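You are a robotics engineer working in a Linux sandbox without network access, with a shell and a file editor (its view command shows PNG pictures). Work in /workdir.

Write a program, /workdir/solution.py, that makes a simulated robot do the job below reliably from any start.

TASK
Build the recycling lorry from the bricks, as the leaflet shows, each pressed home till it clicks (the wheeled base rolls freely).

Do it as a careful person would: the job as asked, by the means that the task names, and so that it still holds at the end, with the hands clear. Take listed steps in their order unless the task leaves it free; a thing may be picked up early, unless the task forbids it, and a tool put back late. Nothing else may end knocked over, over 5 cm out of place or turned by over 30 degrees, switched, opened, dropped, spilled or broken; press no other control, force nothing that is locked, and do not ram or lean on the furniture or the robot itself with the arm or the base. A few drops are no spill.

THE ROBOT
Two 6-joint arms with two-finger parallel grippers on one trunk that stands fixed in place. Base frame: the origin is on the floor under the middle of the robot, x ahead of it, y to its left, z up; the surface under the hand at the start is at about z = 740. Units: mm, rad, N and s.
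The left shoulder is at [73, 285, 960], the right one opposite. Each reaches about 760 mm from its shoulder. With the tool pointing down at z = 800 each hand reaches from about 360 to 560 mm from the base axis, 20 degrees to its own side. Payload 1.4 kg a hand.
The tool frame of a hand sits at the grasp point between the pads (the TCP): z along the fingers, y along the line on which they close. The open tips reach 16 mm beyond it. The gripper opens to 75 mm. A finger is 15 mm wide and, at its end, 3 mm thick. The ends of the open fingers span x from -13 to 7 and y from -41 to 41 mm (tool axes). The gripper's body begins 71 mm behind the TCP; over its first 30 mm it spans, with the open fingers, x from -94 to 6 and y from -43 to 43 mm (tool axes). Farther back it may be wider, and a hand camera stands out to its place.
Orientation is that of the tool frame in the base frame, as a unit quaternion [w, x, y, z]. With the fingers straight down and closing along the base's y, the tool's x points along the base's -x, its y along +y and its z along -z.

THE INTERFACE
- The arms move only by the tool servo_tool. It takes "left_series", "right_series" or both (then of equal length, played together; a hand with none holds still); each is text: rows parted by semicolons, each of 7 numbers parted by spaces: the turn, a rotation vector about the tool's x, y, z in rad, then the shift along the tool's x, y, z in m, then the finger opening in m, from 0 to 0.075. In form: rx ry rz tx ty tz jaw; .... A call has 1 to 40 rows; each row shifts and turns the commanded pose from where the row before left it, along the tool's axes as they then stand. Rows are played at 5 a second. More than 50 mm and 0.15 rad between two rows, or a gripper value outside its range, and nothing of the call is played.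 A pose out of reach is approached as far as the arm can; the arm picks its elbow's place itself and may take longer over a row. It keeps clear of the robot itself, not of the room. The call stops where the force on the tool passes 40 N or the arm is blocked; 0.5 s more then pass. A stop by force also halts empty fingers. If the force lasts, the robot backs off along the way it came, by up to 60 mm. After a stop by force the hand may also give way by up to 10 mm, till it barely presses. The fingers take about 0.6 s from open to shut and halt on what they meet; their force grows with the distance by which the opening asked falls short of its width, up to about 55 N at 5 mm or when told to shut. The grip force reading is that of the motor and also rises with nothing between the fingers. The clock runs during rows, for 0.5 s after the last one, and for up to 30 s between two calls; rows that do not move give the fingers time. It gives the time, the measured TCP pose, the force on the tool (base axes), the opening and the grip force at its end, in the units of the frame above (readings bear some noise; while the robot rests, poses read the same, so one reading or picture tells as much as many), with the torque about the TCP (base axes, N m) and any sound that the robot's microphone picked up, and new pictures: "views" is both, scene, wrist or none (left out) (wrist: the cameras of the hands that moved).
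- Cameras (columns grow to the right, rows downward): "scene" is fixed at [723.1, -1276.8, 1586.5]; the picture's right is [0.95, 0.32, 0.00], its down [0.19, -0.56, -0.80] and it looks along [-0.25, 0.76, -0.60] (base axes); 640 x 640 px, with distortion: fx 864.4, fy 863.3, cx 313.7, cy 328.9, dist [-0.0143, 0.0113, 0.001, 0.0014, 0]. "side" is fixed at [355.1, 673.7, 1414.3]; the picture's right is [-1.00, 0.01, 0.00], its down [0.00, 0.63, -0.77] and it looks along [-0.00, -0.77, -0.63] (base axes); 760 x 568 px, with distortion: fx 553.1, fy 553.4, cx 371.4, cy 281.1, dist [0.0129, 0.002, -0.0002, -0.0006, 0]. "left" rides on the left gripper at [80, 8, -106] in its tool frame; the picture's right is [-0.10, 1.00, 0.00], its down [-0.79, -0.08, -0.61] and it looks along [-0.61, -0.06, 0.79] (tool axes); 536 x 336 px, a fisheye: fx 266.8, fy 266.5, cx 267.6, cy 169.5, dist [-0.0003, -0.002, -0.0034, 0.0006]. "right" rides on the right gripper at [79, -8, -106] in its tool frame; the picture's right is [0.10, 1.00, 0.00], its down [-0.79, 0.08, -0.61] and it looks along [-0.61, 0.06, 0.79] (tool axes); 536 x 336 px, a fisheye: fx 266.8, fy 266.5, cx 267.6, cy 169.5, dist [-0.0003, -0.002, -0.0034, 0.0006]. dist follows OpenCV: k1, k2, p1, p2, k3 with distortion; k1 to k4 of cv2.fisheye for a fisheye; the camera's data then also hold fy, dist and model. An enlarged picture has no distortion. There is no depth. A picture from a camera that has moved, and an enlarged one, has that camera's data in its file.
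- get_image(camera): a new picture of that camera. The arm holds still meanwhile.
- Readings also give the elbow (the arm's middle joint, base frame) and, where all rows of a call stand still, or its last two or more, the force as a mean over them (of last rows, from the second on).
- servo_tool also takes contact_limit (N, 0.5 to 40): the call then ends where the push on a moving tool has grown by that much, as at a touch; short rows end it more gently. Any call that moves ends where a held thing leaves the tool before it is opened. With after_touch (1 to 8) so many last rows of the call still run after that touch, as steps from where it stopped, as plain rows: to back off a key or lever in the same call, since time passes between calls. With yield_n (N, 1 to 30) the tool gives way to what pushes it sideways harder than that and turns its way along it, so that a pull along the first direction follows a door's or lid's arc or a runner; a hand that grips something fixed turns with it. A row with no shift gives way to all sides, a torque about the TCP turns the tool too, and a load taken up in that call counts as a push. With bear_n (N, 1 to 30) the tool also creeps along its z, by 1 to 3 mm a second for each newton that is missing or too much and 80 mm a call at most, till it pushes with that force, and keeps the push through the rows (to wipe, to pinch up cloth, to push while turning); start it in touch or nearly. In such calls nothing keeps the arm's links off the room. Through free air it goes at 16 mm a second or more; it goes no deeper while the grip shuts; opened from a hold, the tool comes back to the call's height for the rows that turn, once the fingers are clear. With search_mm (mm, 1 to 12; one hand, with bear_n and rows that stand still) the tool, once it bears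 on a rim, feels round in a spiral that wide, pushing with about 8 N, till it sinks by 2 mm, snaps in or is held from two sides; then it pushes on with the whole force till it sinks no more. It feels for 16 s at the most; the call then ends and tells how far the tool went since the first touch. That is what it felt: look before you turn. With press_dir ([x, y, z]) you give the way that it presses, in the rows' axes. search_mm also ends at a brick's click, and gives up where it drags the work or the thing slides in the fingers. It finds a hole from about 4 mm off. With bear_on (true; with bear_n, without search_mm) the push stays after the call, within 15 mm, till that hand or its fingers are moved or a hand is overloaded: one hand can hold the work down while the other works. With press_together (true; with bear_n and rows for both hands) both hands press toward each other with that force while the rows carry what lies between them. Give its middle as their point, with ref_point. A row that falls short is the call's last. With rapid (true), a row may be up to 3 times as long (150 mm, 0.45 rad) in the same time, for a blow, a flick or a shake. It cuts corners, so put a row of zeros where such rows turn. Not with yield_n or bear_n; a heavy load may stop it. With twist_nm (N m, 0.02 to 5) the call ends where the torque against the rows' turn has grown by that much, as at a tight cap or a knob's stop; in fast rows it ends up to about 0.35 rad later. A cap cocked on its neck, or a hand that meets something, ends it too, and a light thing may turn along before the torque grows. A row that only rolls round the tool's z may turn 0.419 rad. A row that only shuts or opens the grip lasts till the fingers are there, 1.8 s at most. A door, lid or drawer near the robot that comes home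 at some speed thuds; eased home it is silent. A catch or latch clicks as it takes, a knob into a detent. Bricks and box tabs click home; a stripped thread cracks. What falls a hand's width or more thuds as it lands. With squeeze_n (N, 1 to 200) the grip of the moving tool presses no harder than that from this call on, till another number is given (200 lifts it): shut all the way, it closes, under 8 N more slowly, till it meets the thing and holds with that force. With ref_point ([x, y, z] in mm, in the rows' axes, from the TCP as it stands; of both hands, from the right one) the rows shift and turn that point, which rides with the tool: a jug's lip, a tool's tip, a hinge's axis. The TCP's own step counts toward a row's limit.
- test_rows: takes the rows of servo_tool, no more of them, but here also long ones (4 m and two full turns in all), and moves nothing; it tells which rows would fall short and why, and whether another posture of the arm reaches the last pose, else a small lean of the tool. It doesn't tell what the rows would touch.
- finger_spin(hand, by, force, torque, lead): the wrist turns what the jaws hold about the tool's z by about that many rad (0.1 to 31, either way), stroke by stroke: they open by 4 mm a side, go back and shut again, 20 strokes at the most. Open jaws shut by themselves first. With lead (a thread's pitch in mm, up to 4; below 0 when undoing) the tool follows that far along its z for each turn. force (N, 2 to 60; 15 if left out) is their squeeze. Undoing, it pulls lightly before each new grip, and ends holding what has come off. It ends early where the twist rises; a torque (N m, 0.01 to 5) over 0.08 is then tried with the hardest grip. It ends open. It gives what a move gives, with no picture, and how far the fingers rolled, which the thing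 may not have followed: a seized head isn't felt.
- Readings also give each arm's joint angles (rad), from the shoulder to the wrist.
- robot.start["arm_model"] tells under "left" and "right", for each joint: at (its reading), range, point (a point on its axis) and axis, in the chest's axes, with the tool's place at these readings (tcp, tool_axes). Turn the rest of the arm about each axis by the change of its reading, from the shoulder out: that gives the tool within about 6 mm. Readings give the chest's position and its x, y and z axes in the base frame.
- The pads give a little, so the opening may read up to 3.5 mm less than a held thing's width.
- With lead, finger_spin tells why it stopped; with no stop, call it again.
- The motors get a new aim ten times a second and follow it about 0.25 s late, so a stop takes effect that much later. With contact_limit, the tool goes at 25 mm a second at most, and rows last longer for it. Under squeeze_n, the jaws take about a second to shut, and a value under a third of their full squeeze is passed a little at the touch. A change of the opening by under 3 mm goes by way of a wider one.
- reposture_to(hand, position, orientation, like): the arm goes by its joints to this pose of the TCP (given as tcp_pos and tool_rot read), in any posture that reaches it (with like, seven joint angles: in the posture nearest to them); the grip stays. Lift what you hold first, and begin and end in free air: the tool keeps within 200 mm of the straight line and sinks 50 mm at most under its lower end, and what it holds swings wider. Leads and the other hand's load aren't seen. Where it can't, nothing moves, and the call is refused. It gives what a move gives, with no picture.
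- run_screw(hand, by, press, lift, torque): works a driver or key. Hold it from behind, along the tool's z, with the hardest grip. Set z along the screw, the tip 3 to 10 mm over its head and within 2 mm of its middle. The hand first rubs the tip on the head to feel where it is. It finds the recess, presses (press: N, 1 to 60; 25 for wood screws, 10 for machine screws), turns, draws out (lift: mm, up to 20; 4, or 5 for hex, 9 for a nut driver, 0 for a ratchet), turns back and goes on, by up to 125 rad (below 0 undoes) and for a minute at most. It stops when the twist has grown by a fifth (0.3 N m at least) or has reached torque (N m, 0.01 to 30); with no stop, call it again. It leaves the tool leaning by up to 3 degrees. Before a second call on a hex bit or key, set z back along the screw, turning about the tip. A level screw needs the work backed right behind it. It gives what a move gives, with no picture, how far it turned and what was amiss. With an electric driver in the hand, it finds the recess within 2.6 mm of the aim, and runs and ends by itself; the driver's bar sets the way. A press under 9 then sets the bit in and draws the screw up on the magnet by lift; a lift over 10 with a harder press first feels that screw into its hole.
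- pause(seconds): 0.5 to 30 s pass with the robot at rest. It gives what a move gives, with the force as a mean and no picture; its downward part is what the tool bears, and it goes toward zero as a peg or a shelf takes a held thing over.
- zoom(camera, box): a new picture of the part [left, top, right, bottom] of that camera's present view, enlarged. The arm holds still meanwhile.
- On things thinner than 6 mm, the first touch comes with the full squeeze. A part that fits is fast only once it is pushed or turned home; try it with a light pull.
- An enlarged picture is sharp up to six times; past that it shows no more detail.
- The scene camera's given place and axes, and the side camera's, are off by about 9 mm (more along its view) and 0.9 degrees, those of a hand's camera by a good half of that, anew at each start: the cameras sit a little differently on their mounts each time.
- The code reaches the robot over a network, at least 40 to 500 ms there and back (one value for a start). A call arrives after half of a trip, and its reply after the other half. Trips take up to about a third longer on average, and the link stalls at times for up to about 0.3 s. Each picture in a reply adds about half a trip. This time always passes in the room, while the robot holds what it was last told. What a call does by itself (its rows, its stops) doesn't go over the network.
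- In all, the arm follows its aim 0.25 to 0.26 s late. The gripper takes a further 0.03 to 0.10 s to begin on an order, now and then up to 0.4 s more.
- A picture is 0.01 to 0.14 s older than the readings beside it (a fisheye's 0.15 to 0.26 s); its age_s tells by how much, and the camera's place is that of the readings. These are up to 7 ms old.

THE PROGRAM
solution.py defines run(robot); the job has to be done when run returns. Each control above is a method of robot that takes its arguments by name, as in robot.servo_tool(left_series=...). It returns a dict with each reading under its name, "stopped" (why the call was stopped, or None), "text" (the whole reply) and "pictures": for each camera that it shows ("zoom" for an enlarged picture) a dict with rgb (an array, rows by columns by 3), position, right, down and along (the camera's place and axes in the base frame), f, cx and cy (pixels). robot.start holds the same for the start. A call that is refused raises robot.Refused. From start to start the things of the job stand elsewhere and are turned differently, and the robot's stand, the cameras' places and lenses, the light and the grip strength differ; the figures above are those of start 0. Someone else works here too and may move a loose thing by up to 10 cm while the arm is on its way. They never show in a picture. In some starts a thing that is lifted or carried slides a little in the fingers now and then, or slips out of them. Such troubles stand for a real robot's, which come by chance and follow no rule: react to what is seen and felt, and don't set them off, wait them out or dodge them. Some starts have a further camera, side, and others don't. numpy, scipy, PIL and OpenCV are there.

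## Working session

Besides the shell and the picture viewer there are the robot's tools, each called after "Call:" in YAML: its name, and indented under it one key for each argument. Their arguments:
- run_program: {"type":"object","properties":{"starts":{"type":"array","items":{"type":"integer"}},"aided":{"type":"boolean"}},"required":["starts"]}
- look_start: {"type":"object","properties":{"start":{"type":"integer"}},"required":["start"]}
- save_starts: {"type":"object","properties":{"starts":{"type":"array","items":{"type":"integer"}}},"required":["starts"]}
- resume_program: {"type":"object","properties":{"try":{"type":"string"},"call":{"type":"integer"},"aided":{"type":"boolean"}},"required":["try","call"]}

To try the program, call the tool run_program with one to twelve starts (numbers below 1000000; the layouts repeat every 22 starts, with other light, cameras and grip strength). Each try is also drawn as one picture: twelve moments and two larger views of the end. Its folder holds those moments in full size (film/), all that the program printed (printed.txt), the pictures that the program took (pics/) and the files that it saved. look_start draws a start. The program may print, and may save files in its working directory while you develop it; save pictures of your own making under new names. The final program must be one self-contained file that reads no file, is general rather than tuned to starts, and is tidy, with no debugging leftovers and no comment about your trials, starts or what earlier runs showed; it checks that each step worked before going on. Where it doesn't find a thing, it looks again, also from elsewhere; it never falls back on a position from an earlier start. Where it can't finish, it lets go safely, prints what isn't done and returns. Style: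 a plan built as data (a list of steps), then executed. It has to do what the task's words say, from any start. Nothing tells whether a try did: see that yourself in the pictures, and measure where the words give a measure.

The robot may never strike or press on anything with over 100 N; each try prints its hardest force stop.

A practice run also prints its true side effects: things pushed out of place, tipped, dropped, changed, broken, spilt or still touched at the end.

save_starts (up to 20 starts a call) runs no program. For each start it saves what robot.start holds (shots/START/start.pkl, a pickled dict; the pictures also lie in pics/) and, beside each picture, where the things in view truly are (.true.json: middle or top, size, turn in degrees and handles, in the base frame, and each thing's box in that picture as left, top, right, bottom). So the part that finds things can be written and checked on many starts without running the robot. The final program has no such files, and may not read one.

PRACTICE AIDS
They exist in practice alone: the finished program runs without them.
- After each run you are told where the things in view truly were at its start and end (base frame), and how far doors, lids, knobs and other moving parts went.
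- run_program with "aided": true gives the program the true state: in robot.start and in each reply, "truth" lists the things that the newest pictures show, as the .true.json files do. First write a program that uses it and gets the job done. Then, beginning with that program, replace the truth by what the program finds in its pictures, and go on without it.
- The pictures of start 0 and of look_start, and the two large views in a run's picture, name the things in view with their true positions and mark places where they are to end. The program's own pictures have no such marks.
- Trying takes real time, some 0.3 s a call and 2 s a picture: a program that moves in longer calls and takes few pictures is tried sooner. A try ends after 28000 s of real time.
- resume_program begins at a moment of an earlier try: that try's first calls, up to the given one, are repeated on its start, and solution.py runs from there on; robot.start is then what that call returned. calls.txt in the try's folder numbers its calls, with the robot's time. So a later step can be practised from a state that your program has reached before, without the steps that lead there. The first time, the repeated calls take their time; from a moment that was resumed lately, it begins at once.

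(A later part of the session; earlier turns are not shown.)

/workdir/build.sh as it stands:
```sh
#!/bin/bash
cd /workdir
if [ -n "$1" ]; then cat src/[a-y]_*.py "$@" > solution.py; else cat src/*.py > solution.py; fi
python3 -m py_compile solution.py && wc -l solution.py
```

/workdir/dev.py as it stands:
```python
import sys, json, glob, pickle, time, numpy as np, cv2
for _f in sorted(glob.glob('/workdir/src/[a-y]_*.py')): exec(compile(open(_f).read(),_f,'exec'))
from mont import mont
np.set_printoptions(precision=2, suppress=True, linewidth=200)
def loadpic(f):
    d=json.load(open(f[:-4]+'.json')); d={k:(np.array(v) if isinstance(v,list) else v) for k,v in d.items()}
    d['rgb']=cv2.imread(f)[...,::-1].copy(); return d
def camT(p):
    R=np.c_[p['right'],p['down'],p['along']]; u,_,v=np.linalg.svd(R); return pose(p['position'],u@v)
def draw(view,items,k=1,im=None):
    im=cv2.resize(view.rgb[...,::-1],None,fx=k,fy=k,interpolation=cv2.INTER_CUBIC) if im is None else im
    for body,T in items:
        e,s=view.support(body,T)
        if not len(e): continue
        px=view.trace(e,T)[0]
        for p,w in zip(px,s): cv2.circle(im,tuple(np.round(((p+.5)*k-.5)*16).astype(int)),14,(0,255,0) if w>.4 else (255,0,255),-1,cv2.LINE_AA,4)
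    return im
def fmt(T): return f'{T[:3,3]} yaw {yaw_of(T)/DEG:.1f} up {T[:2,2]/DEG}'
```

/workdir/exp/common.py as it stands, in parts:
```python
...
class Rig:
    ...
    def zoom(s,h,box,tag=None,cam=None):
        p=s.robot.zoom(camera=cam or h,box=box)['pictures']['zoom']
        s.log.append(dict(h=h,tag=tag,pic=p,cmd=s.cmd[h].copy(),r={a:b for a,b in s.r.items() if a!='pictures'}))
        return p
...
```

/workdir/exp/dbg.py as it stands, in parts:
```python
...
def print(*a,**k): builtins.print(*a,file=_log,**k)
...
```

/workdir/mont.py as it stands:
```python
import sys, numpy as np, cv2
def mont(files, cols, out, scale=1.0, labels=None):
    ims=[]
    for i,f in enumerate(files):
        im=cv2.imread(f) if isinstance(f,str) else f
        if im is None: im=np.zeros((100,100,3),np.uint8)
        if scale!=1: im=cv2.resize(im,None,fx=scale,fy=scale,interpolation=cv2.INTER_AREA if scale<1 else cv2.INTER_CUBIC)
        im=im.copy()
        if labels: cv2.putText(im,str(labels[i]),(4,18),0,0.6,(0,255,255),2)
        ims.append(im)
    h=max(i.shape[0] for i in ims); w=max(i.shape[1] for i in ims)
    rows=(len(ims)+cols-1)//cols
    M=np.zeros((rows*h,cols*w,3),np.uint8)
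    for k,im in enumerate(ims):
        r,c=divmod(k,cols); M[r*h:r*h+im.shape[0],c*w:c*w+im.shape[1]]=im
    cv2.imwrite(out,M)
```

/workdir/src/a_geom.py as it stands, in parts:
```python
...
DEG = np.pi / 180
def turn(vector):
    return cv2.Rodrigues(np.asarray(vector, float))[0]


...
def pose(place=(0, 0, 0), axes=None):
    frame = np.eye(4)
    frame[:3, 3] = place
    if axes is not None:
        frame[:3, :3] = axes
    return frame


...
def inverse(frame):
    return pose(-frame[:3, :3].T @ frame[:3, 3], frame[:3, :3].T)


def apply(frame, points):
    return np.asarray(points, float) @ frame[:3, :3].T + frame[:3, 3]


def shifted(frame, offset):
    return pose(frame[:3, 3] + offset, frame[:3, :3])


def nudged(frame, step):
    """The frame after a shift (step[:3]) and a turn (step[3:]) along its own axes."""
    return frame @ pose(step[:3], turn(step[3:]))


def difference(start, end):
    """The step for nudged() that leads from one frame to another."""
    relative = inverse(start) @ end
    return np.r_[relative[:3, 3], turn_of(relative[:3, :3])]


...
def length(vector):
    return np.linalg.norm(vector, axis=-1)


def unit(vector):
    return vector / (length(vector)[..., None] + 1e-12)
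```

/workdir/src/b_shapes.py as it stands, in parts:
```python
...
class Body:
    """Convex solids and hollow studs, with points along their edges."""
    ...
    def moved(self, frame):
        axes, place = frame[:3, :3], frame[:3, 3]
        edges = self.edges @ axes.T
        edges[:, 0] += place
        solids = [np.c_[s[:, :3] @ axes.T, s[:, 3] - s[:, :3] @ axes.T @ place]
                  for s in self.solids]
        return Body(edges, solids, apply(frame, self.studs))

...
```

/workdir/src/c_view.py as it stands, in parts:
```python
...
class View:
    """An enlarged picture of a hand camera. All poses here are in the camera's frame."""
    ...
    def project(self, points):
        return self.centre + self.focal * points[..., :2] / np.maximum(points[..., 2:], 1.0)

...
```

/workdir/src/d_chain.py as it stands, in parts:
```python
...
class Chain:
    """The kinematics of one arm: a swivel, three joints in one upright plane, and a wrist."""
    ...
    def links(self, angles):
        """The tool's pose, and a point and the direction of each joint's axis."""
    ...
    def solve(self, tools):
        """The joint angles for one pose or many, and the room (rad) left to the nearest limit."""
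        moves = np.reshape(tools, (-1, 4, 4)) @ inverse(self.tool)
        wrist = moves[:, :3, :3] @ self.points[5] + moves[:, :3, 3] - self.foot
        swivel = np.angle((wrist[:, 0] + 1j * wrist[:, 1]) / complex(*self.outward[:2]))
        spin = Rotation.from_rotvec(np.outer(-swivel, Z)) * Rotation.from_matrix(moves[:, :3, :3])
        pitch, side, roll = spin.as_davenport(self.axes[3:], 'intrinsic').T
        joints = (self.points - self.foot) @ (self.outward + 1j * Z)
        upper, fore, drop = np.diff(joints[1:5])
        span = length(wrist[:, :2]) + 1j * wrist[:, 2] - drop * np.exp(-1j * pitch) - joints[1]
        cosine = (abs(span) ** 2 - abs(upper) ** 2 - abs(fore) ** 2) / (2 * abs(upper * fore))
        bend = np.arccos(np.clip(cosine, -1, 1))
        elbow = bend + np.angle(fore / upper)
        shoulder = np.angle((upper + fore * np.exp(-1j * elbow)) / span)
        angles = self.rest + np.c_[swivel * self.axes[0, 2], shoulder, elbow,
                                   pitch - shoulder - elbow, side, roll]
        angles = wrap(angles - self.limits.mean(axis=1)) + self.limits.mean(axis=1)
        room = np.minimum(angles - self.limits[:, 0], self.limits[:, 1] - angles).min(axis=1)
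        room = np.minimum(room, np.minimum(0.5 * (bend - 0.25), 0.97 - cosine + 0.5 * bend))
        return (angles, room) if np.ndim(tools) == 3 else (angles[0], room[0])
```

```bash
cd /workdir && python3 - <<'E'
s=open('src/d_chain.py').read()
s=s.replace('''        """The joint angles for one pose or many, and the room (rad) left to the nearest limit."""''','''        """The joint angles nearest to one pose or many, and the room (rad) left to a limit."""''')
s=s.replace("elbow = bend + np.angle(fore / upper)","elbow = np.maximum(bend, 0.2) + np.angle(fore / upper)")
s=s.replace("np.minimum(room, np.minimum(0.5 * (bend - 0.25), 0.97 - cosine + 0.5 * bend))","np.minimum(room, 0.5 * (bend - 0.2))")
open('src/d_chain.py','w').write(s)
E
cat > src/e_arm.py <<'E'


# ------------------------------------------------------------------ an arm, its hand and its camera

STIFFNESS = np.array([80, 80, 80, 10, 10, 10]) * 1e3  # N mm per rad of each joint
DEAD_BAND = np.array([11, 18, -18, 14, 10, 12]) / 1e3  # rad in which friction holds each joint
TIP = np.array([3.0, 0.0, 16.0])  # the point between the fingertips, in the tool's frame
WIDE = 75.0
DOWN = np.diag([-1.0, 1.0, -1.0])


class Trouble(Exception):
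    """A step did not work out."""


def hand_pose(tip, yaw=0.0, lean=0.0, roll=0.0):
    """The tool with its fingertips at a place, heading along yaw and leaning out that way."""
    axes = turn(Z * yaw) @ turn(X * roll) @ turn(-Y * lean) @ DOWN
    return pose(np.asarray(tip) - axes @ TIP, axes)


def hand_points(opening):
    """Points on the fingers, the gripper's body and the camera, in the tool's frame."""
    points = []
    for z, thickness in ((16, 3), (7, 4.5), (-2, 6), (-12, 8), (-25, 11), (-38, 14)):
        for x in np.linspace(z - 17, 6.5, 2 + (16 - z) // 16):
            points += [(x, side * (opening / 2 + out), z) for side in (-1, 1) for out in (0, thickness)]
    points += itertools.product((-94, -60, -27, 6), (-43, -15, 15, 43), (-52,))
    points += itertools.product((-94, 6), (-60, 60), (-100,))
    points += itertools.product((73, 87, 101), (-22, 0, 22), (-107, -135))
    return np.array(points, float)


def finger_screens(opening):
    """The fingers and the gripper's body as solids in the tool's frame, to mask them in pictures."""
    solids = [[(1, 0, 0, -6.5), (0, 0, 1, -16), (-1, 0, 1, -17), (0, 0, -1, -75),
               (0, -side, 0, opening / 2), (0, side, 0.22, -opening / 2 - 6.5)] for side in (-1, 1)]
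    solids.append([(1, 0, 0, -8), (0, 0, 1, 66), (0, 1, 0, -65), (0, -1, 0, -65),
                   (-1, 0, 0, -95), (0, 0, -1, -100)])
    solids = [planes / length(planes[:, :3])[:, None] for planes in np.array(solids, float)]
    return Body(np.zeros((0, 4, 3)), solids, np.zeros((0, 3)))


def camera_pose(picture):
    axes = np.c_[picture['right'], picture['down'], picture['along']]
    return pose(picture['position'], Rotation.from_matrix(axes).as_matrix())


class Arm:
    """Moves one arm in true poses; `errors` tells how they differ from its readings."""

    def __init__(self, robot, side):
        self.robot, self.side = robot, side
        self.chain = Chain(robot.start['arm_model'][side], np.array(robot.start['chest position']))
        self.sign = np.sign(self.chain.foot[1])
        self.errors = np.zeros(21)  # the mount's shift and turn, joint offsets, play, camera's turn
        self.sight = np.zeros(3)  # how far the camera sits from its given place
        self.jaw = WIDE
        self.command = self._reading(robot.start)
        self._take(robot.start)
        self.lens = robot.start['pictures'][side]
        self.mount = inverse(self.command) @ camera_pose(self.lens)

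    def _reading(self, reply):
        w, x, y, z = reply[self.side + '_tool_rot']
        return pose(reply[self.side + '_tcp_pos'], Rotation.from_quat([x, y, z, w]).as_matrix())

    def _take(self, reply):
        self.reading = self._reading(reply)
        self.angles, self.aim = self.chain.solve(np.array([self.reading, self.command]))[0]
        self.strain = np.tanh((self.aim - self.angles) / 0.003)
        self.opening = reply[self.side + '_opening']
        self.force = np.array(reply[self.side + '_contact_force'])

    # ---- true poses and joint readings

    @property
    def base(self):
        foot = pose(self.chain.foot)
        return nudged(foot, self.errors[:6]) @ inverse(foot)

    @property
    def eye(self):
        """The camera's pose in the tool's frame."""
        return pose(TIP, turn(self.errors[18:])) @ pose(self.sight - TIP) @ self.mount

    @property
    def tool(self):
        return self.tool_at(self.angles, self.strain)

    @property
    def camera(self):
        return self.tool @ self.eye

    def tool_at(self, angles, strain=0.0):
        return self.base @ self.chain.links(angles + self.errors[6:12] + self.errors[12:18] * strain)[0]

    def solve(self, tools):
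        angles, room = self.chain.solve(inverse(self.base) @ tools)
        return angles - self.errors[6:12], room

    def heading(self, place):
        """The direction from the shoulder to a place."""
        return np.arctan2(*(place - self.chain.foot)[1::-1])

    # ---- moving

    def _rows(self, aims, command):
        """The rows that lead through the joint aims, and the commanded pose after each."""
        rows, commands = [], []
        for angles in aims:
            goal = self.chain.links(np.clip(angles, *(self.chain.limits + [0.01, -0.01]).T))[0]
            step = difference(command, goal)
            for left in range(int(max(length(step[:3]) / 48, length(step[3:]) / 0.145)) + 1, 0, -1):
                step = difference(command, goal) / left
                step = np.r_[step[:3].round(1), step[3:].round(4)]
                command = nudged(command, step)
                rows.append(' '.join(f'{v:.4f}' for v in (*step[3:], *step[:3] / 1e3, self.jaw / 1e3)))
                commands.append(command)
        return rows, commands

    def play(self, aims, jaw=None, **options):
        """Plays joint aims, one a row, and tells whether a click was heard."""
        self.jaw = self.jaw if jaw is None else float(np.clip(jaw, 0, WIDE))
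        rows, commands = self._rows(aims, self.command)
        clicked = False
        for first in range(0, len(rows), 40):
            series = {self.side + '_series': ';'.join(rows[first:first + 40])}
            reply = self.robot.servo_tool(**series, **options)
            clicked |= 'click' in reply['text']
            halted = reply['stopped'] or ('out of reach' in reply['text'] and 'out of reach')
            self.command = self._reading(reply) if halted else commands[:first + 40][-1]
            self._take(reply)
            if halted:
                raise Trouble(f'the {self.side} arm stopped: {halted}')
        return clicked

    def allows(self, aims):
        """Whether the robot can take these joint aims without meeting itself."""
        command, rows = self.command, []
        for angles in aims:
            goal = self.chain.links(angles)[0]
            step, command = difference(command, goal), goal
            rows.append(' '.join(f'{v:.5f}' for v in (*step[3:], *step[:3] / 1e3, self.jaw / 1e3)))
        return 'fall short' not in self.robot.test_rows(**{self.side + '_series': ';'.join(rows)})['text']

    def line(self, start, end, pace=25.0):
        """Joint aims along the straight way between two poses."""
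        step = difference(start, end)
        count = int(max(length(step[:3]) / pace, length(step[3:]) / 0.13)) + 1
        return list(self.solve(np.array([nudged(start, step * (k + 1) / count) for k in range(count)]))[0])

    def swing(self, start, end):
        """Poses along the way between two poses on which all joints turn evenly."""
        first, last = self.solve(np.array([start, end]))[0]
        count = int(max(np.abs(last - first) / [0.09, 0.11, 0.11, 0.13, 0.13, 0.13])) + 1
        return [self.tool_at(first + (last - first) * k / count) for k in range(count + 1)]

    def easing(self, tool, drop=0.0, count=14):
        """Joint aims that sink onto a pose while they swing about it less and less.

        The swings keep the joints slipping, so that their friction leaves no offset."""
        fade = 1 - np.arange(count + 1) / count
        path = self.solve(np.array([shifted(tool, Z * drop * share ** 2) for share in fade]))[0]
        return list(path + np.outer(1.4 * fade * (-1) ** np.arange(count + 1), DEAD_BAND))

    def trim(self):
        """After easing in free air: takes up what lies between the command and the readings."""
        self.command = nudged(self.command, 0.6 * difference(self.command, self.reading))
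        self.aim = self.chain.solve(self.command)[0]

    def pushing(self, angles, force, place):
        """The aim at which the arm, held at these angles, puts this force on that place."""
        jacobian = self.chain.jacobian(angles + self.errors[6:12], apply(inverse(self.base), place))
        return angles + jacobian[:3].T @ force / STIFFNESS

    # ---- looking

    def pixel(self, points):
        """Where points in the camera's frame lie in its whole fisheye picture."""
        off_axis = np.arctan2(length(points[..., :2]), points[..., 2])[..., None]
        off_axis = off_axis * np.polyval([*self.lens['dist'][::-1], 1], off_axis ** 2)
        focal = [self.lens['f'], self.lens['fy']]
        return off_axis * unit(points[..., :2]) * focal + [self.lens['cx'], self.lens['cy']]

    def look(self, place, radius):
        """An enlarged picture of a ball about a true place."""
        point = apply(inverse(self.camera), place)
        size = np.array(self.lens['rgb'].shape[1::-1])
        half = round(min(self.lens['f'] * np.arctan2(radius, length(point)), size[1] / 2))
        middle = np.clip(self.pixel(point), half, size - half).round()
        box = [int(v) for v in (*(middle - half), *(middle + half))]
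        picture = self.robot.zoom(camera=self.side, box=box)['pictures']['zoom']
        view = View(picture)
        view.arm, view.strain = self, self.strain
        view.angles = self.chain.solve(camera_pose(picture) @ inverse(self.mount))[0]
        view.screens.append((finger_screens(self.opening).moved(inverse(self.eye)), 1.5))
        return view

    def camera_of(self, view):
        return self.tool_at(view.angles, view.strain) @ self.eye

    def look_at_tips(self):
        return self.look(apply(self.tool, TIP), 55)

    def fit_tips(self, views):
        """Sets the camera's place from the open fingertips, which are dark in every view."""
        greys = [cv2.GaussianBlur(view.rgb.max(axis=2).astype(np.float32), (0, 0), 1) for view in views]
        grey = np.max([grey / np.percentile(grey, 70) for grey in greys], axis=0)
        _, labels = cv2.connectedComponents((grey < 0.55).astype(np.uint8))
        view, tool, rays = views[0], inverse(self.eye), []
        for side in (-1, 1):
            tip = np.array([6.0, side * (self.opening / 2 + 1.2), 16.0])
            expected = view.project(apply(tool, tip))
            onward = unit(expected - view.project(apply(tool, tip - [6, 0, 8])))
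            column, row = np.clip(expected - 120 * onward, 0, view.size - 1).astype(int)
            if not labels[row, column]:
                return False
            pixels = np.argwhere(labels == labels[row, column])[:, ::-1]
            ahead = pixels @ onward
            end = pixels[ahead > ahead.max() - 5].mean(axis=0)
            rays.append(view.rays(end + onward * (ahead.max() - end @ onward)))
        span = tool[:3, 1] * (self.opening + 2.4)
        ends = np.linalg.lstsq(np.c_[-rays[0], rays[1]], span, rcond=None)[0][:, None] * rays
        sight = self.sight + [6, 0, 16] - apply(self.eye, ends.mean(axis=0))
        if length(ends[1] - ends[0] - span) > 2.0 or length(sight) > 20:
            return False
        self.sight = sight
        return True
E
cat > exp/e12.py <<'E'
@guarded
def run(robot):
    arms=[Arm(robot,s) for s in ('left','right')]; out=[]
    def goto(arm,r,az,z,yaw=0):
        az=-arm.sign*az*DEG; T=hand_pose([*(arm.chain.foot[:2]+r*np.array([np.cos(az),np.sin(az)])),z],az-arm.sign*yaw*DEG)
        try: arm.play(arm.solve(np.array(arm.swing(arm.tool_at(arm.aim),T)))[0].tolist()+[arm.solve(T)[0]])
        except Trouble as e: print(arm.side,r,az,e)
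    for arm in arms: goto(arm,230,-30,960)
    for arm in arms:
        vs=[]
        for r,az,z,yaw in ((230,-45,930,15),(400,-40,900,0),(400,-5,900,0),(400,30,900,0),(330,58,900,-30),(230,40,930,-30),(210,0,930,0)):
            goto(arm,r,az,z,yaw); rep=robot.get_image(camera=arm.side); p=rep['pictures'][arm.side]; vs.append(arm.look_at_tips())
            out.append(dict(side=arm.side,pic=p,strain=arm.strain,opening=arm.opening,truth=rep.get('truth')))
            if len(vs)>1 and len(vs)<8: s0=arm.sight.copy(); print(arm.side,len(vs),arm.fit_tips(vs),arm.sight); sight=arm.sight; arm.sight=s0
        out.append(dict(side=arm.side,sight=sight)); goto(arm,230,-30,960)
    pickle.dump((robot.start,out),open('survey.pkl','wb'))
E
./build.sh exp/dbg.py exp/e12.py; python3 -c "
import pickle
for s in range(22):
    d=pickle.load(open(f'/workdir/shots/{s}/start.pkl','rb')); print(s,d['left_tcp_pos'],d['right_tcp_pos'],list(d['pictures']),end=' | ')"
```

```text
662 solution.py
0 [271.3, -7.4, 985.0] [272.4, -285.5, 1032.5] ['scene', 'right', 'left', 'side'] | 1 [315.8, 115.1, 983.1] [327.8, -219.7, 983.1] ['scene', 'right', 'left', 'side'] | 2 [273.6, 11.7, 984.4] [307.3, -300.8, 982.9] ['scene', 'right', 'left', 'side'] | 3 [296.6, 149.5, 983.2] [263.6, -466.8, 986.1] ['scene', 'right', 'left', 'side'] | 4 [311.9, 120.6, 983.3] [268.8, -450.6, 1011.9] ['scene', 'right', 'left', 'side'] | 5 [295.6, 155.1, 982.9] [304.3, -133.9, 983.0] ['scene', 'right', 'left', 'side'] | 6 [271.2, 42.3, 984.1] [347.0, -245.5, 983.1] ['scene', 'right', 'left', 'side'] | 7 [304.4, 133.9, 983.1] [276.8, -444.6, 1005.5] ['scene', 'right', 'left', 'side'] | 8 [331.3, 214.1, 981.6] [289.7, -418.9, 978.7] ['scene', 'right', 'left', 'side'] | 9 [260.3, 88.4, 1019.3] [239.4, -489.7, 981.1] ['scene',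 'right', 'left', 'side'] | 10 [263.8, 70.3, 1009.6] [302.1, -152.0, 1013.7] ['scene', 'right', 'left', 'side'] | 11 [333.4, 214.0, 983.0] [284.7, -433.7, 980.4] ['scene', 'right', 'left', 'side'] | 12 [297.5, 147.7, 982.3] [296.0, -152.4, 981.4] ['scene', 'right', 'left', 'side'] | 13 [286.0, 172.0, 1026.2] [305.8, -131.2, 982.0] ['scene', 'right', 'left', 'side'] | 14 [322.1, 228.6, 981.3] [283.9, -432.4, 980.5] ['scene', 'right', 'left', 'side'] | 15 [309.8, 125.6, 982.6] [293.4, -159.1, 1017.0] ['scene', 'right', 'left', 'side'] | 16 [298.3, 147.9, 983.4] [259.0, -467.1, 981.1] ['scene', 'right', 'left', 'side'] | 17 [263.4, 81.0, 983.3] [300.4, -256.0, 983.2] ['scene', 'right', 'left', 'side'] | 18 [311.8, 116.5, 983.5] [264.8, -459.5, 980.0] ['scene', 'right', 'left', 'side'] | 19 [268.5, 51.7, 982.8] [329.2, -217.8, 982.5] ['scene', 'right', 'left', 'side'] | 20 [303.4, 250.4, 982.4] [293.3, -412.9, 980.4] ['scene', 'right', 'left', 'side'] | 21 [262.1, 83.8, 983.1] [290.3, -165.5, 1023.4] ['scene', 'right', 'left', 'side'] | 
```

Call:
run_program:
  starts: [1,25,51,79]
  aided: true

```text
start 1: the program ran to its end; ended at 44 s after 46 calls; force stops 0; side effects: none; picture: runs/018_start1/film.png
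truly, at the start (base frame, mm): dark grey wheeled base middle [389.0, -266.0, 763.0], turned -100.0 degrees; blue two-by-three brick middle [590.0, 25.0, 761.0], turned 77.0 degrees; yellow two-by-three brick middle [631.0, -379.0, 761.0], turned -52.0 degrees; red two-by-three brick middle [598.0, -479.0, 761.0], turned -99.0 degrees; green two-by-three brick middle [615.0, 136.0, 761.0], turned 8.0 degrees; black two-by-three brick middle [495.0, 253.0, 752.0], turned 101.0 degrees; white two-by-three brick middle [671.0, -41.0, 761.0], turned -126.0 degrees; blue two-by-three brick middle [377.0, 263.0, 752.0], turned -157.0 degrees; yellow two-by-three brick middle [492.0, 95.0, 761.0], turned -12.0 degrees; red two-by-three brick middle [544.0, -154.0, 761.0], turned 137.0 degrees; green two-by-three brick middle [375.0, -80.0, 758.0], turned -20.0 degrees; orange two-by-three sloped brick middle [465.0, -613.0, 757.0], turned 24.0 degrees; light blue two-by-three brick middle [522.0, 170.0, 761.0], turned -144.0 degrees; grey two-by-three building tile middle [404.0, -585.0, 752.0], turned 2.0 degrees; grey two-by-three building tile middle [603.0, -609.0, 749.0], turned -38.0 degrees; grey two-by-three building tile middle [449.0, -535.0, 752.0], turned 4.0 degrees
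truly, at the end (base frame, mm): dark grey wheeled base middle [389.0, -266.0, 763.0], turned -100.0 degrees; blue two-by-three brick middle [590.0, 25.0, 761.0], turned 77.0 degrees; yellow two-by-three brick middle [631.0, -379.0, 761.0], turned -52.0 degrees; red two-by-three brick middle [598.0, -479.0, 761.0], turned -99.0 degrees; green two-by-three brick middle [615.0, 136.0, 761.0], turned 8.0 degrees; black two-by-three brick middle [495.0, 253.0, 752.0], turned 101.0 degrees; white two-by-three brick middle [671.0, -41.0, 761.0], turned -126.0 degrees; blue two-by-three brick middle [377.0, 263.0, 752.0], turned -157.0 degrees; yellow two-by-three brick middle [492.0, 95.0, 761.0], turned -12.0 degrees; red two-by-three brick middle [544.0, -154.0, 761.0], turned 137.0 degrees; green two-by-three brick middle [375.0, -80.0, 758.0], turned -20.0 degrees; orange two-by-three sloped brick middle [465.0, -613.0, 757.0], turned 24.0 degrees; light blue two-by-three brick middle [522.0, 170.0, 761.0], turned -144.0 degrees; grey two-by-three building tile middle [404.0, -585.0, 752.0], turned 2.0 degrees; grey two-by-three building tile middle [603.0, -609.0, 749.0], turned -38.0 degrees; grey two-by-three building tile middle [449.0, -535.0, 752.0], turned 4.0 degrees

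start 25: the program ran to its end; ended at 61 s after 46 calls; force stops 0; side effects: none; picture: runs/018_start25/film.png
truly, at the start (base frame, mm): dark grey wheeled base middle [545.0, -173.0, 767.0], turned 1.0 degrees; blue two-by-three brick middle [406.0, 72.0, 760.0], turned 112.0 degrees; yellow two-by-three brick middle [590.0, -570.0, 761.0], turned 104.0 degrees; red two-by-three brick middle [511.0, -36.0, 761.0], turned 83.0 degrees; green two-by-three brick middle [581.0, 56.0, 761.0], turned -168.0 degrees; black two-by-three brick middle [642.0, 117.0, 761.0], turned 100.0 degrees; white two-by-three brick middle [663.0, -4.0, 761.0], turned 3.0 degrees; blue two-by-three brick middle [546.0, 252.0, 752.0], turned -56.0 degrees; yellow two-by-three brick middle [392.0, 223.0, 752.0], turned 174.0 degrees; red two-by-three brick middle [499.0, 98.0, 761.0], turned 162.0 degrees; green two-by-three brick middle [439.0, -261.0, 761.0], turned -22.0 degrees; orange two-by-three sloped brick middle [554.0, -429.0, 761.0], turned 48.0 degrees; light blue two-by-three brick middle [404.0, -146.0, 760.0], turned -119.0 degrees; grey two-by-three building tile middle [486.0, -533.0, 752.0], turned -134.0 degrees; grey two-by-three building tile middle [641.0, -440.0, 752.0], turned -5.0 degrees; grey two-by-three building tile middle [628.0, -365.0, 752.0], turned -111.0 degrees
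truly, at the end (base frame, mm): dark grey wheeled base middle [545.0, -173.0, 767.0], turned 1.0 degrees; blue two-by-three brick middle [406.0, 72.0, 760.0], turned 112.0 degrees; yellow two-by-three brick middle [590.0, -570.0, 761.0], turned 104.0 degrees; red two-by-three brick middle [511.0, -36.0, 761.0], turned 83.0 degrees; green two-by-three brick middle [581.0, 56.0, 761.0], turned -168.0 degrees; black two-by-three brick middle [642.0, 117.0, 761.0], turned 100.0 degrees; white two-by-three brick middle [663.0, -4.0, 761.0], turned 3.0 degrees; blue two-by-three brick middle [546.0, 252.0, 752.0], turned -56.0 degrees; yellow two-by-three brick middle [392.0, 223.0, 752.0], turned 174.0 degrees; red two-by-three brick middle [499.0, 98.0, 761.0], turned 162.0 degrees; green two-by-three brick middle [439.0, -261.0, 761.0], turned -22.0 degrees; orange two-by-three sloped brick middle [554.0, -429.0, 761.0], turned 48.0 degrees; light blue two-by-three brick middle [404.0, -146.0, 760.0], turned -119.0 degrees; grey two-by-three building tile middle [486.0, -533.0, 752.0], turned -134.0 degrees; grey two-by-three building tile middle [641.0, -440.0, 752.0], turned -5.0 degrees; grey two-by-three building tile middle [628.0, -365.0, 752.0], turned -111.0 degrees

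start 51: the program ran to its end; ended at 47 s after 46 calls; force stops 0; side effects: none; picture: runs/018_start51/film.png
truly, at the start (base frame, mm): dark grey wheeled base middle [563.0, -118.0, 767.0], turned -165.0 degrees; blue two-by-three brick middle [443.0, 223.0, 761.0], turned -102.0 degrees; yellow two-by-three brick middle [414.0, -138.0, 761.0], turned 120.0 degrees; red two-by-three brick middle [551.0, -233.0, 761.0], turned 37.0 degrees; green two-by-three brick middle [423.0, -44.0, 761.0], turned -6.0 degrees; black two-by-three brick middle [658.0, 252.0, 761.0], turned -58.0 degrees; white two-by-three brick middle [418.0, 380.0, 752.0], turned -34.0 degrees; blue two-by-three brick middle [646.0, 183.0, 761.0], turned -42.0 degrees; yellow two-by-three brick middle [645.0, 106.0, 761.0], turned -41.0 degrees; red two-by-three brick middle [560.0, 160.0, 761.0], turned -109.0 degrees; green two-by-three brick middle [365.0, -207.0, 756.0], turned 5.0 degrees; orange two-by-three sloped brick middle [564.0, -308.0, 761.0], turned 15.0 degrees; light blue two-by-three brick middle [368.0, 189.0, 757.0], turned -27.0 degrees; grey two-by-three building tile middle [626.0, -392.0, 752.0], turned 112.0 degrees; grey two-by-three building tile middle [387.0, -430.0, 751.0], turned 172.0 degrees; grey two-by-three building tile middle [390.0, -501.0, 751.0], turned 32.0 degrees
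truly, at the end (base frame, mm): dark grey wheeled base middle [563.0, -118.0, 767.0], turned -165.0 degrees; blue two-by-three brick middle [443.0, 223.0, 761.0], turned -102.0 degrees; yellow two-by-three brick middle [414.0, -138.0, 761.0], turned 120.0 degrees; red two-by-three brick middle [551.0, -233.0, 761.0], turned 37.0 degrees; green two-by-three brick middle [423.0, -44.0, 761.0], turned -6.0 degrees; black two-by-three brick middle [658.0, 252.0, 761.0], turned -58.0 degrees; white two-by-three brick middle [418.0, 380.0, 752.0], turned -34.0 degrees; blue two-by-three brick middle [646.0, 183.0, 761.0], turned -42.0 degrees; yellow two-by-three brick middle [645.0, 106.0, 761.0], turned -41.0 degrees; red two-by-three brick middle [560.0, 160.0, 761.0], turned -109.0 degrees; green two-by-three brick middle [365.0, -207.0, 756.0], turned 5.0 degrees; orange two-by-three sloped brick middle [564.0, -308.0, 761.0], turned 15.0 degrees; light blue two-by-three brick middle [368.0, 189.0, 757.0], turned -27.0 degrees; grey two-by-three building tile middle [626.0, -392.0, 752.0], turned 112.0 degrees; grey two-by-three building tile middle [387.0, -430.0, 751.0], turned 172.0 degrees; grey two-by-three building tile middle [390.0, -501.0, 751.0], turned 32.0 degrees

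start 79: the program ran to its end; ended at 48 s after 46 calls; force stops 0; side effects: none; picture: runs/018_start79/film.png
truly, at the start (base frame, mm): dark grey wheeled base middle [535.0, -122.0, 767.0], turned -89.0 degrees; blue two-by-three brick middle [522.0, 175.0, 761.0], turned -172.0 degrees; yellow two-by-three brick middle [445.0, -51.0, 761.0], turned -156.0 degrees; red two-by-three brick middle [311.0, 28.0, 756.0], turned 177.0 degrees; green two-by-three brick middle [316.0, 298.0, 756.0], turned 120.0 degrees; black two-by-three brick middle [588.0, 262.0, 761.0], turned -26.0 degrees; white two-by-three brick middle [546.0, 106.0, 761.0], turned 95.0 degrees; blue two-by-three brick middle [320.0, 177.0, 756.0], turned 88.0 degrees; yellow two-by-three brick middle [390.0, 127.0, 761.0], turned 71.0 degrees; red two-by-three brick middle [495.0, 343.0, 752.0], turned 29.0 degrees; green two-by-three brick middle [648.0, 15.0, 756.0], turned 90.0 degrees; orange two-by-three sloped brick middle [522.0, -285.0, 761.0], turned -178.0 degrees; light blue two-by-three brick middle [600.0, 85.0, 761.0], turned -109.0 degrees; grey two-by-three building tile middle [539.0, -483.0, 752.0], turned 36.0 degrees; grey two-by-three building tile middle [386.0, -228.0, 752.0], turned 97.0 degrees; grey two-by-three building tile middle [352.0, -53.0, 752.0], turned 22.0 degrees
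truly, at the end (base frame, mm): dark grey wheeled base middle [535.0, -122.0, 767.0], turned -89.0 degrees; blue two-by-three brick middle [522.0, 175.0, 761.0], turned -172.0 degrees; yellow two-by-three brick middle [445.0, -51.0, 761.0], turned -156.0 degrees; red two-by-three brick middle [311.0, 28.0, 756.0], turned 177.0 degrees; green two-by-three brick middle [316.0, 298.0, 756.0], turned 120.0 degrees; black two-by-three brick middle [588.0, 262.0, 761.0], turned -26.0 degrees; white two-by-three brick middle [546.0, 106.0, 761.0], turned 95.0 degrees; blue two-by-three brick middle [320.0, 177.0, 756.0], turned 88.0 degrees; yellow two-by-three brick middle [390.0, 127.0, 761.0], turned 71.0 degrees; red two-by-three brick middle [495.0, 343.0, 752.0], turned 29.0 degrees; green two-by-three brick middle [648.0, 15.0, 756.0], turned 90.0 degrees; orange two-by-three sloped brick middle [522.0, -285.0, 761.0], turned -178.0 degrees; light blue two-by-three brick middle [600.0, 85.0, 761.0], turned -109.0 degrees; grey two-by-three building tile middle [539.0, -483.0, 752.0], turned 36.0 degrees; grey two-by-three building tile middle [386.0, -228.0, 752.0], turned 97.0 degrees; grey two-by-three building tile middle [352.0, -53.0, 752.0], turned 22.0 degrees
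```

```bash
cd /workdir
tail -n 14 runs/018_start1/log.txt | cut -c1-100; grep -h "stopped\|False" runs/018_*/log.txt | cut -c1-100
cat > t11.py <<'E'
from dev import *
st,out=pickle.load(open(sys.argv[1]+'/survey.pkl','rb'))
ims=[o['pic']['rgb'][::-1,::-1,::-1] for o in out if 'pic' in o]
mont(ims,4,'v/a.png',.85,list(range(len(ims))))
E
python3 t11.py runs/018_start1
```

```text
left 2 False [0. 0. 0.]
left 3 False [0. 0. 0.]
left 4 False [0. 0. 0.]
left 5 False [0. 0. 0.]
left 6 False [0. 0. 0.]
left 7 False [0. 0. 0.]
right 2 True [-2.47 -0.05  3.92]
right 3 True [-2.41 -0.02  3.86]
right 4 True [-2.41 -0.02  3.86]
right 5 True [-2.39  0.01  3.97]
right 6 True [-2.39  0.01  3.97]
right 7 True [-2.39  0.01  3.97]
left 2 False [0. 0. 0.]
left 3 False [0. 0. 0.]
left 4 False [0. 0. 0.]
left 5 False [0. 0. 0.]
left 6 False [0. 0. 0.]
left 7 False [0. 0. 0.]
right 2 False [0. 0. 0.]
right 3 False [0. 0. 0.]
right 4 False [0. 0. 0.]
right 5 False [0. 0. 0.]
right 6 False [0. 0. 0.]
right 7 False [0. 0. 0.]
```

View /workdir/v/a.png

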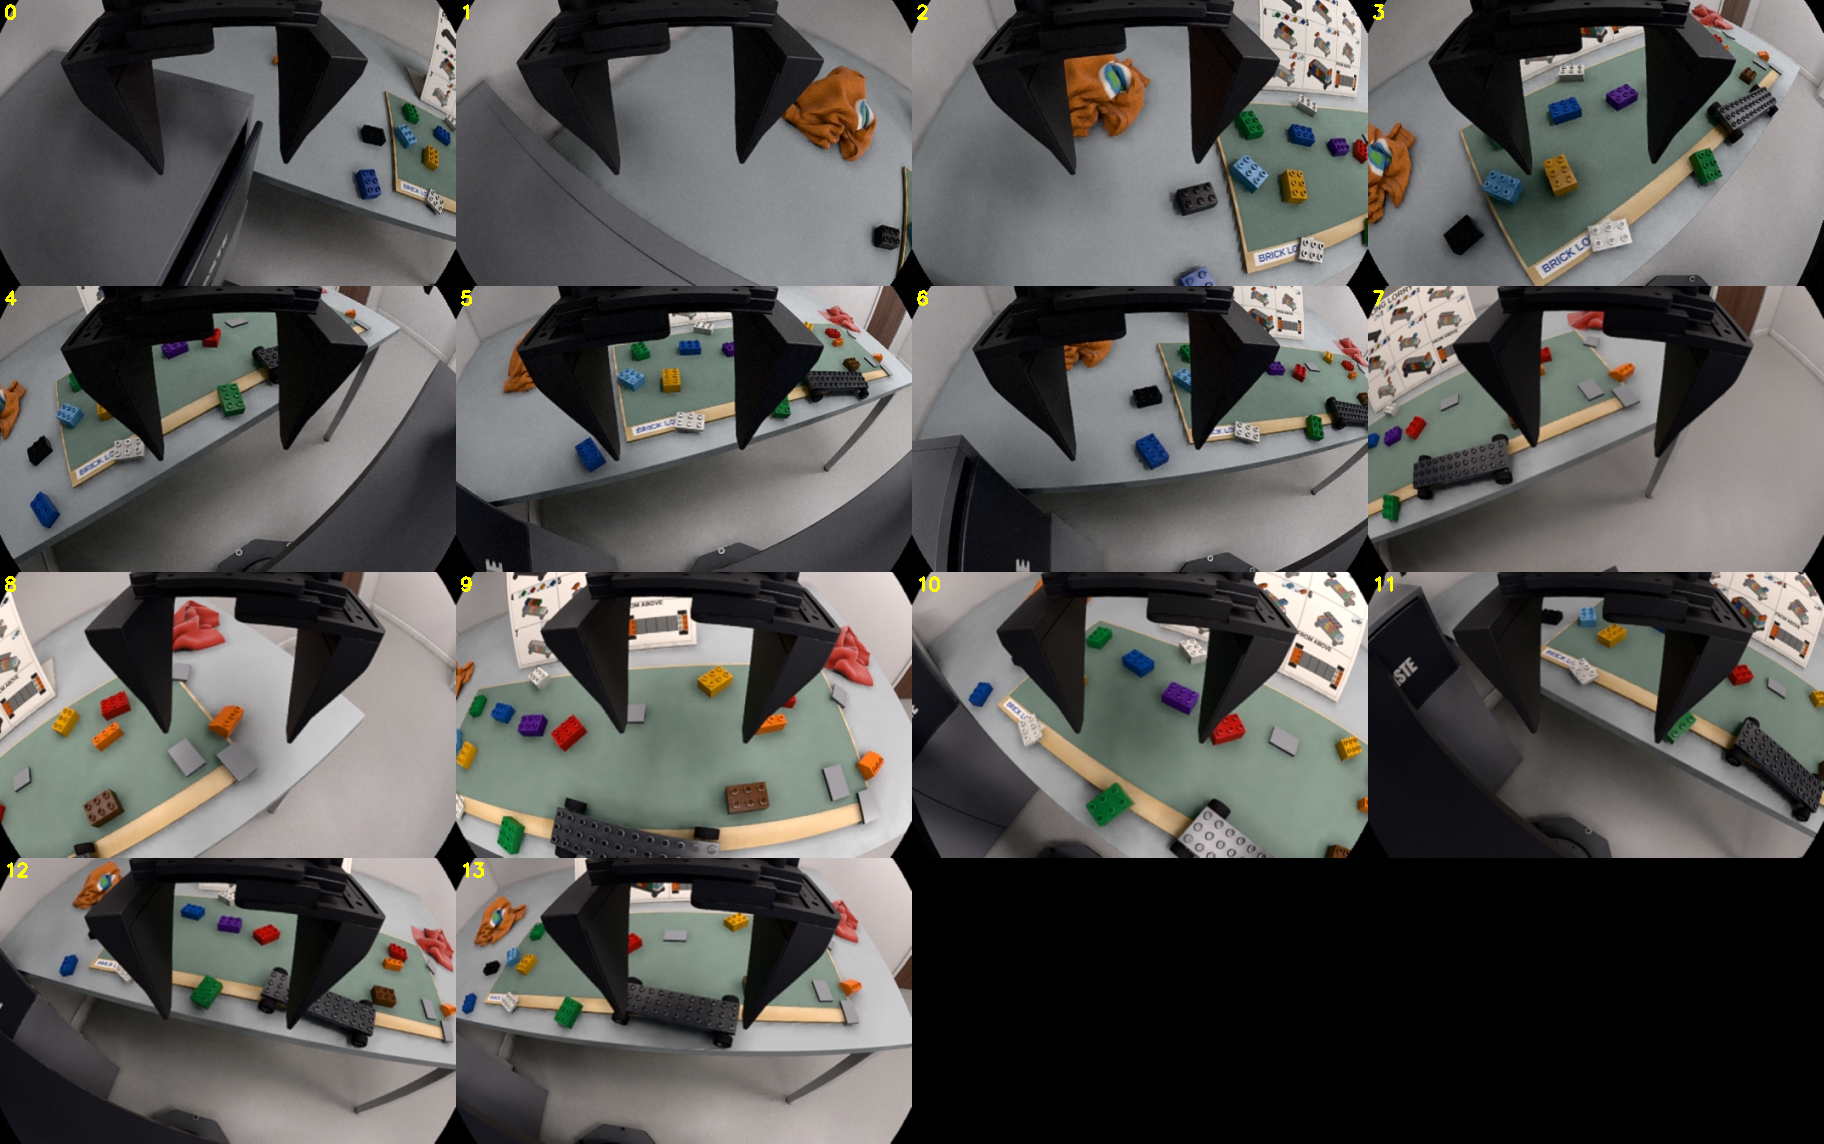

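```bash
cd /workdir && grep -c False runs/018_*/log.txt; cat > t7.py <<'E'
from dev import *
ims=[]
for r in ('018_start1','018_start25','018_start51','018_start79'):
  fs=sorted(glob.glob(f'runs/{r}/pics/*zoom.png'))
  for part in (fs[:7],fs[7:]):
    ps=[loadpic(f) for f in part]
    greys=[cv2.GaussianBlur(p['rgb'].max(2).astype(np.float32),(0,0),1) for p in ps]
    g=np.max([g/np.percentile(g,70) for g in greys],0)
    ims+=[cv2.cvtColor(np.clip(g*160,0,255).astype(np.uint8),cv2.COLOR_GRAY2BGR)]
    ims[-1][g<.55,2]=200
mont(ims,4,'v/a.png',.45)
mont([glob.glob(f'shots/{s}/pics/*scene.png')[0] for s in range(22)],6,'v/b.png',.47,list(range(22)))
E
python3 t7.py
```

```text
runs/018_start1/log.txt:6
runs/018_start25/log.txt:0
runs/018_start51/log.txt:0
runs/018_start79/log.txt:6
```

View /workdir/v/a.png

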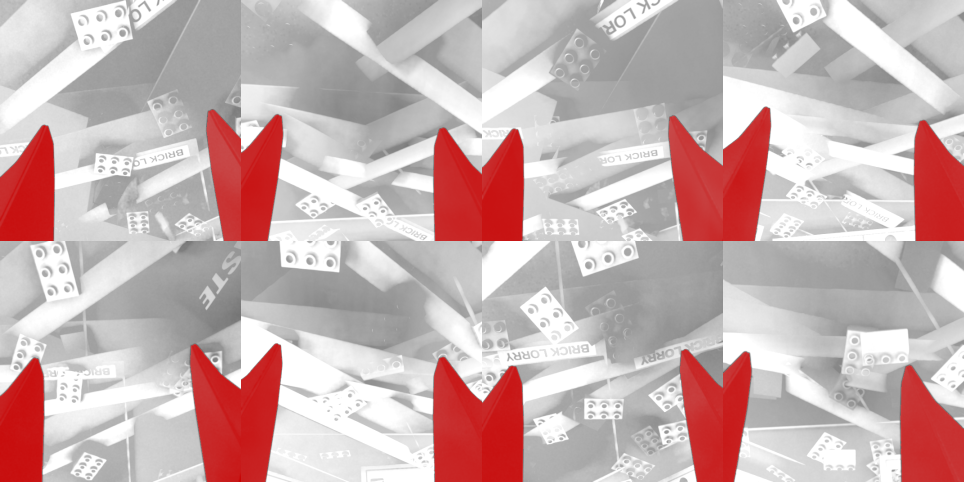

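View /workdir/v/b.png

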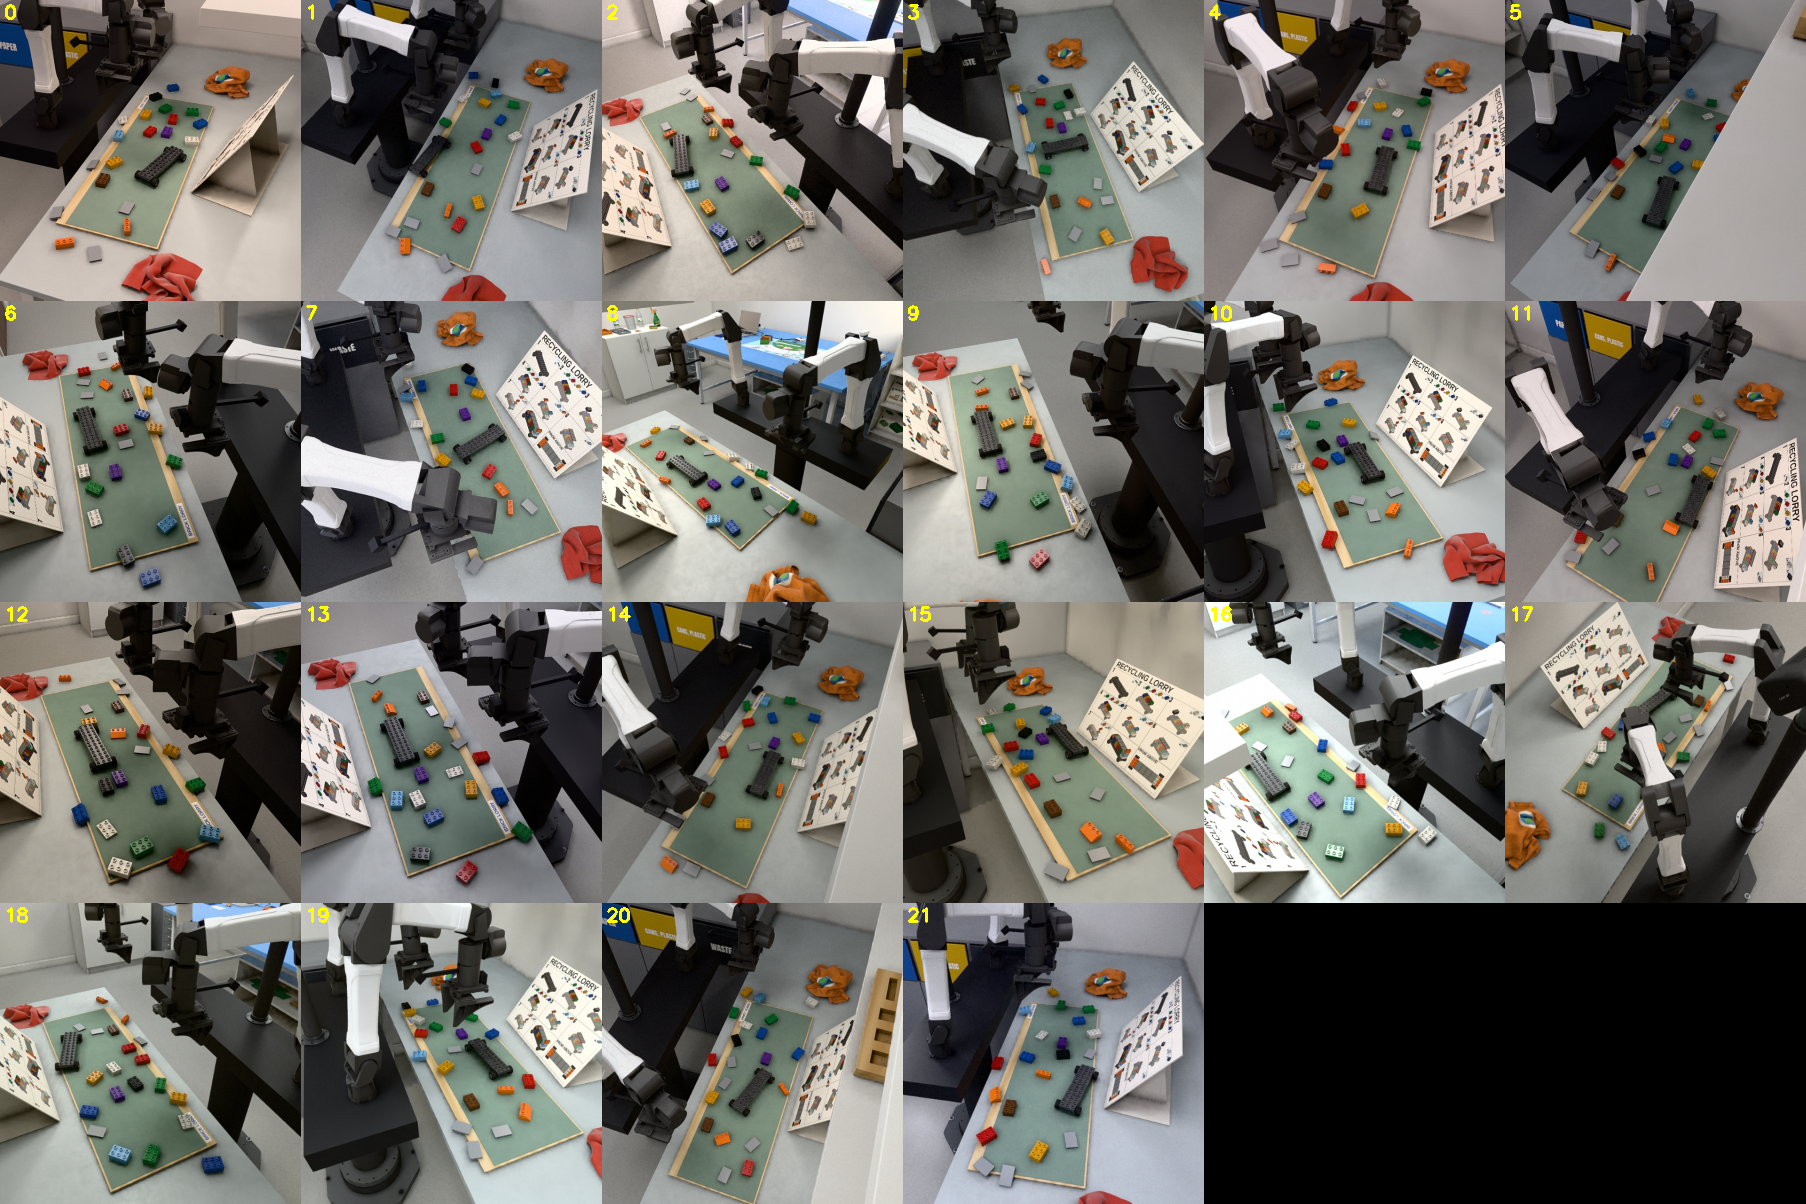

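```bash
cd /workdir && cat >> dev.py <<'E'
class FakeRobot:
    def __init__(self,start): self.start=start
def set_arm(arm,pic,strain=0,opening=75):
    arm.angles=arm.aim=arm.chain.solve(camera_pose(pic)@inverse(arm.mount))[0]; arm.strain=strain; arm.opening=opening
E
python3 - <<'E'
s=open('/workdir/src/e_arm.py').read()
old=s[s.index("        _, labels = cv2.connectedComponents"):s.index("            ahead = pixels @ onward")]
new='''        _, labels, stats, _ = cv2.connectedComponentsWithStats((grey < 0.55).astype(np.uint8))
        dark = np.argwhere((labels > 0) & (stats[labels, cv2.CC_STAT_AREA] > 3000))[:, ::-1]
        view, tool, rays = views[0], inverse(self.eye), []
        for side in (-1, 1):
            tip = np.array([6.0, side * (self.opening / 2 + 1.2), 16.0])
            expected = view.project(apply(tool, tip))
            onward = unit(expected - view.project(apply(tool, tip - [6, 0, 8])))
            pixels = dark[length(dark - expected) < 110]
            if not len(pixels):
                return False
'''
s=s.replace(old,new); open('/workdir/src/e_arm.py','w').write(s)
E
cat > t7.py <<'E'
from dev import *
for r in ('018_start1','018_start25','018_start51','018_start79'):
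  st,out=pickle.load(open(f'runs/{r}/survey.pkl','rb'))
  fs=sorted(glob.glob(f'runs/{r}/pics/*zoom.png'))
  for side,part in (('left',fs[:7]),('right',fs[7:])):
    arm=Arm(FakeRobot(st),side); print(r,side,arm.fit_tips([View(loadpic(f)) for f in part]),arm.sight,[o['sight'] for o in out if o['side']==side and 'sight' in o])
st,out=pickle.load(open(f'runs/018_start1/survey.pkl','rb')); P=[o['pic'] for o in out if 'pic' in o]
def ray(i,x,y):
    p=P[i]; u=np.array([535-(x-456*(i%4))/.85,335-(y-286*(i//4))/.85]); d=(u-[p['cx'],p['cy']])/p['f']; t=length(d); return p['position'],camera_pose(p)[:3,:3]@np.r_[np.sin(t)*d/t,np.cos(t)]
def tri(*a):
    R=[ray(*k) for k in a]; A=sum(np.eye(3)-np.outer(d,d) for o,d in R); b=sum((np.eye(3)-np.outer(d,d))@o for o,d in R); return np.linalg.solve(A,b)
print(tri((0,254,95),(6,962,436),(1,487,85)),tri((0,262,122),(6,975,456)))
E
python3 t7.py
```

```text
018_start1 left True [-4.18 -3.84  4.7 ] [array([0., 0., 0.])]
018_start1 right True [-2.39  0.01  3.97] [array([-2.39,  0.01,  3.97])]
018_start25 left True [ 0.33  4.53 -0.15] [array([ 0.33,  4.53, -0.15])]
018_start25 right True [-2.39 -1.04 -3.83] [array([-2.39, -1.04, -3.83])]
018_start51 left True [-4.48  3.17 -3.09] [array([-4.48,  3.17, -3.09])]
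018_start51 right True [-6.97  0.77  1.62] [array([-6.97,  0.77,  1.62])]
018_start79 left True [-7.87  1.28  8.64] [array([-7.87,  1.28,  8.64])]
018_start79 right True [-2.33  7.51  1.95] [array([0., 0., 0.])]
[275.58 450.89 984.38] [300.89 463.24 886.75]
```

```bash
cd /workdir && cat > t11.py <<'E'
from dev import *
ims=[]
for r,idx in (('018_start1',(0,1,6)),('018_start25',(0,1,6))):
    st,out=pickle.load(open(f'runs/{r}/survey.pkl','rb')); P=[o['pic'] for o in out if 'pic' in o]
    ims+=[P[i]['rgb'][::-1,::-1,::-1] for i in idx]
ims=[(255*(i/255.)**.6).astype(np.uint8) for i in ims]
mont(ims,3,'v/a.png',1)
E
python3 t11.py
```

```text
(no output)
```

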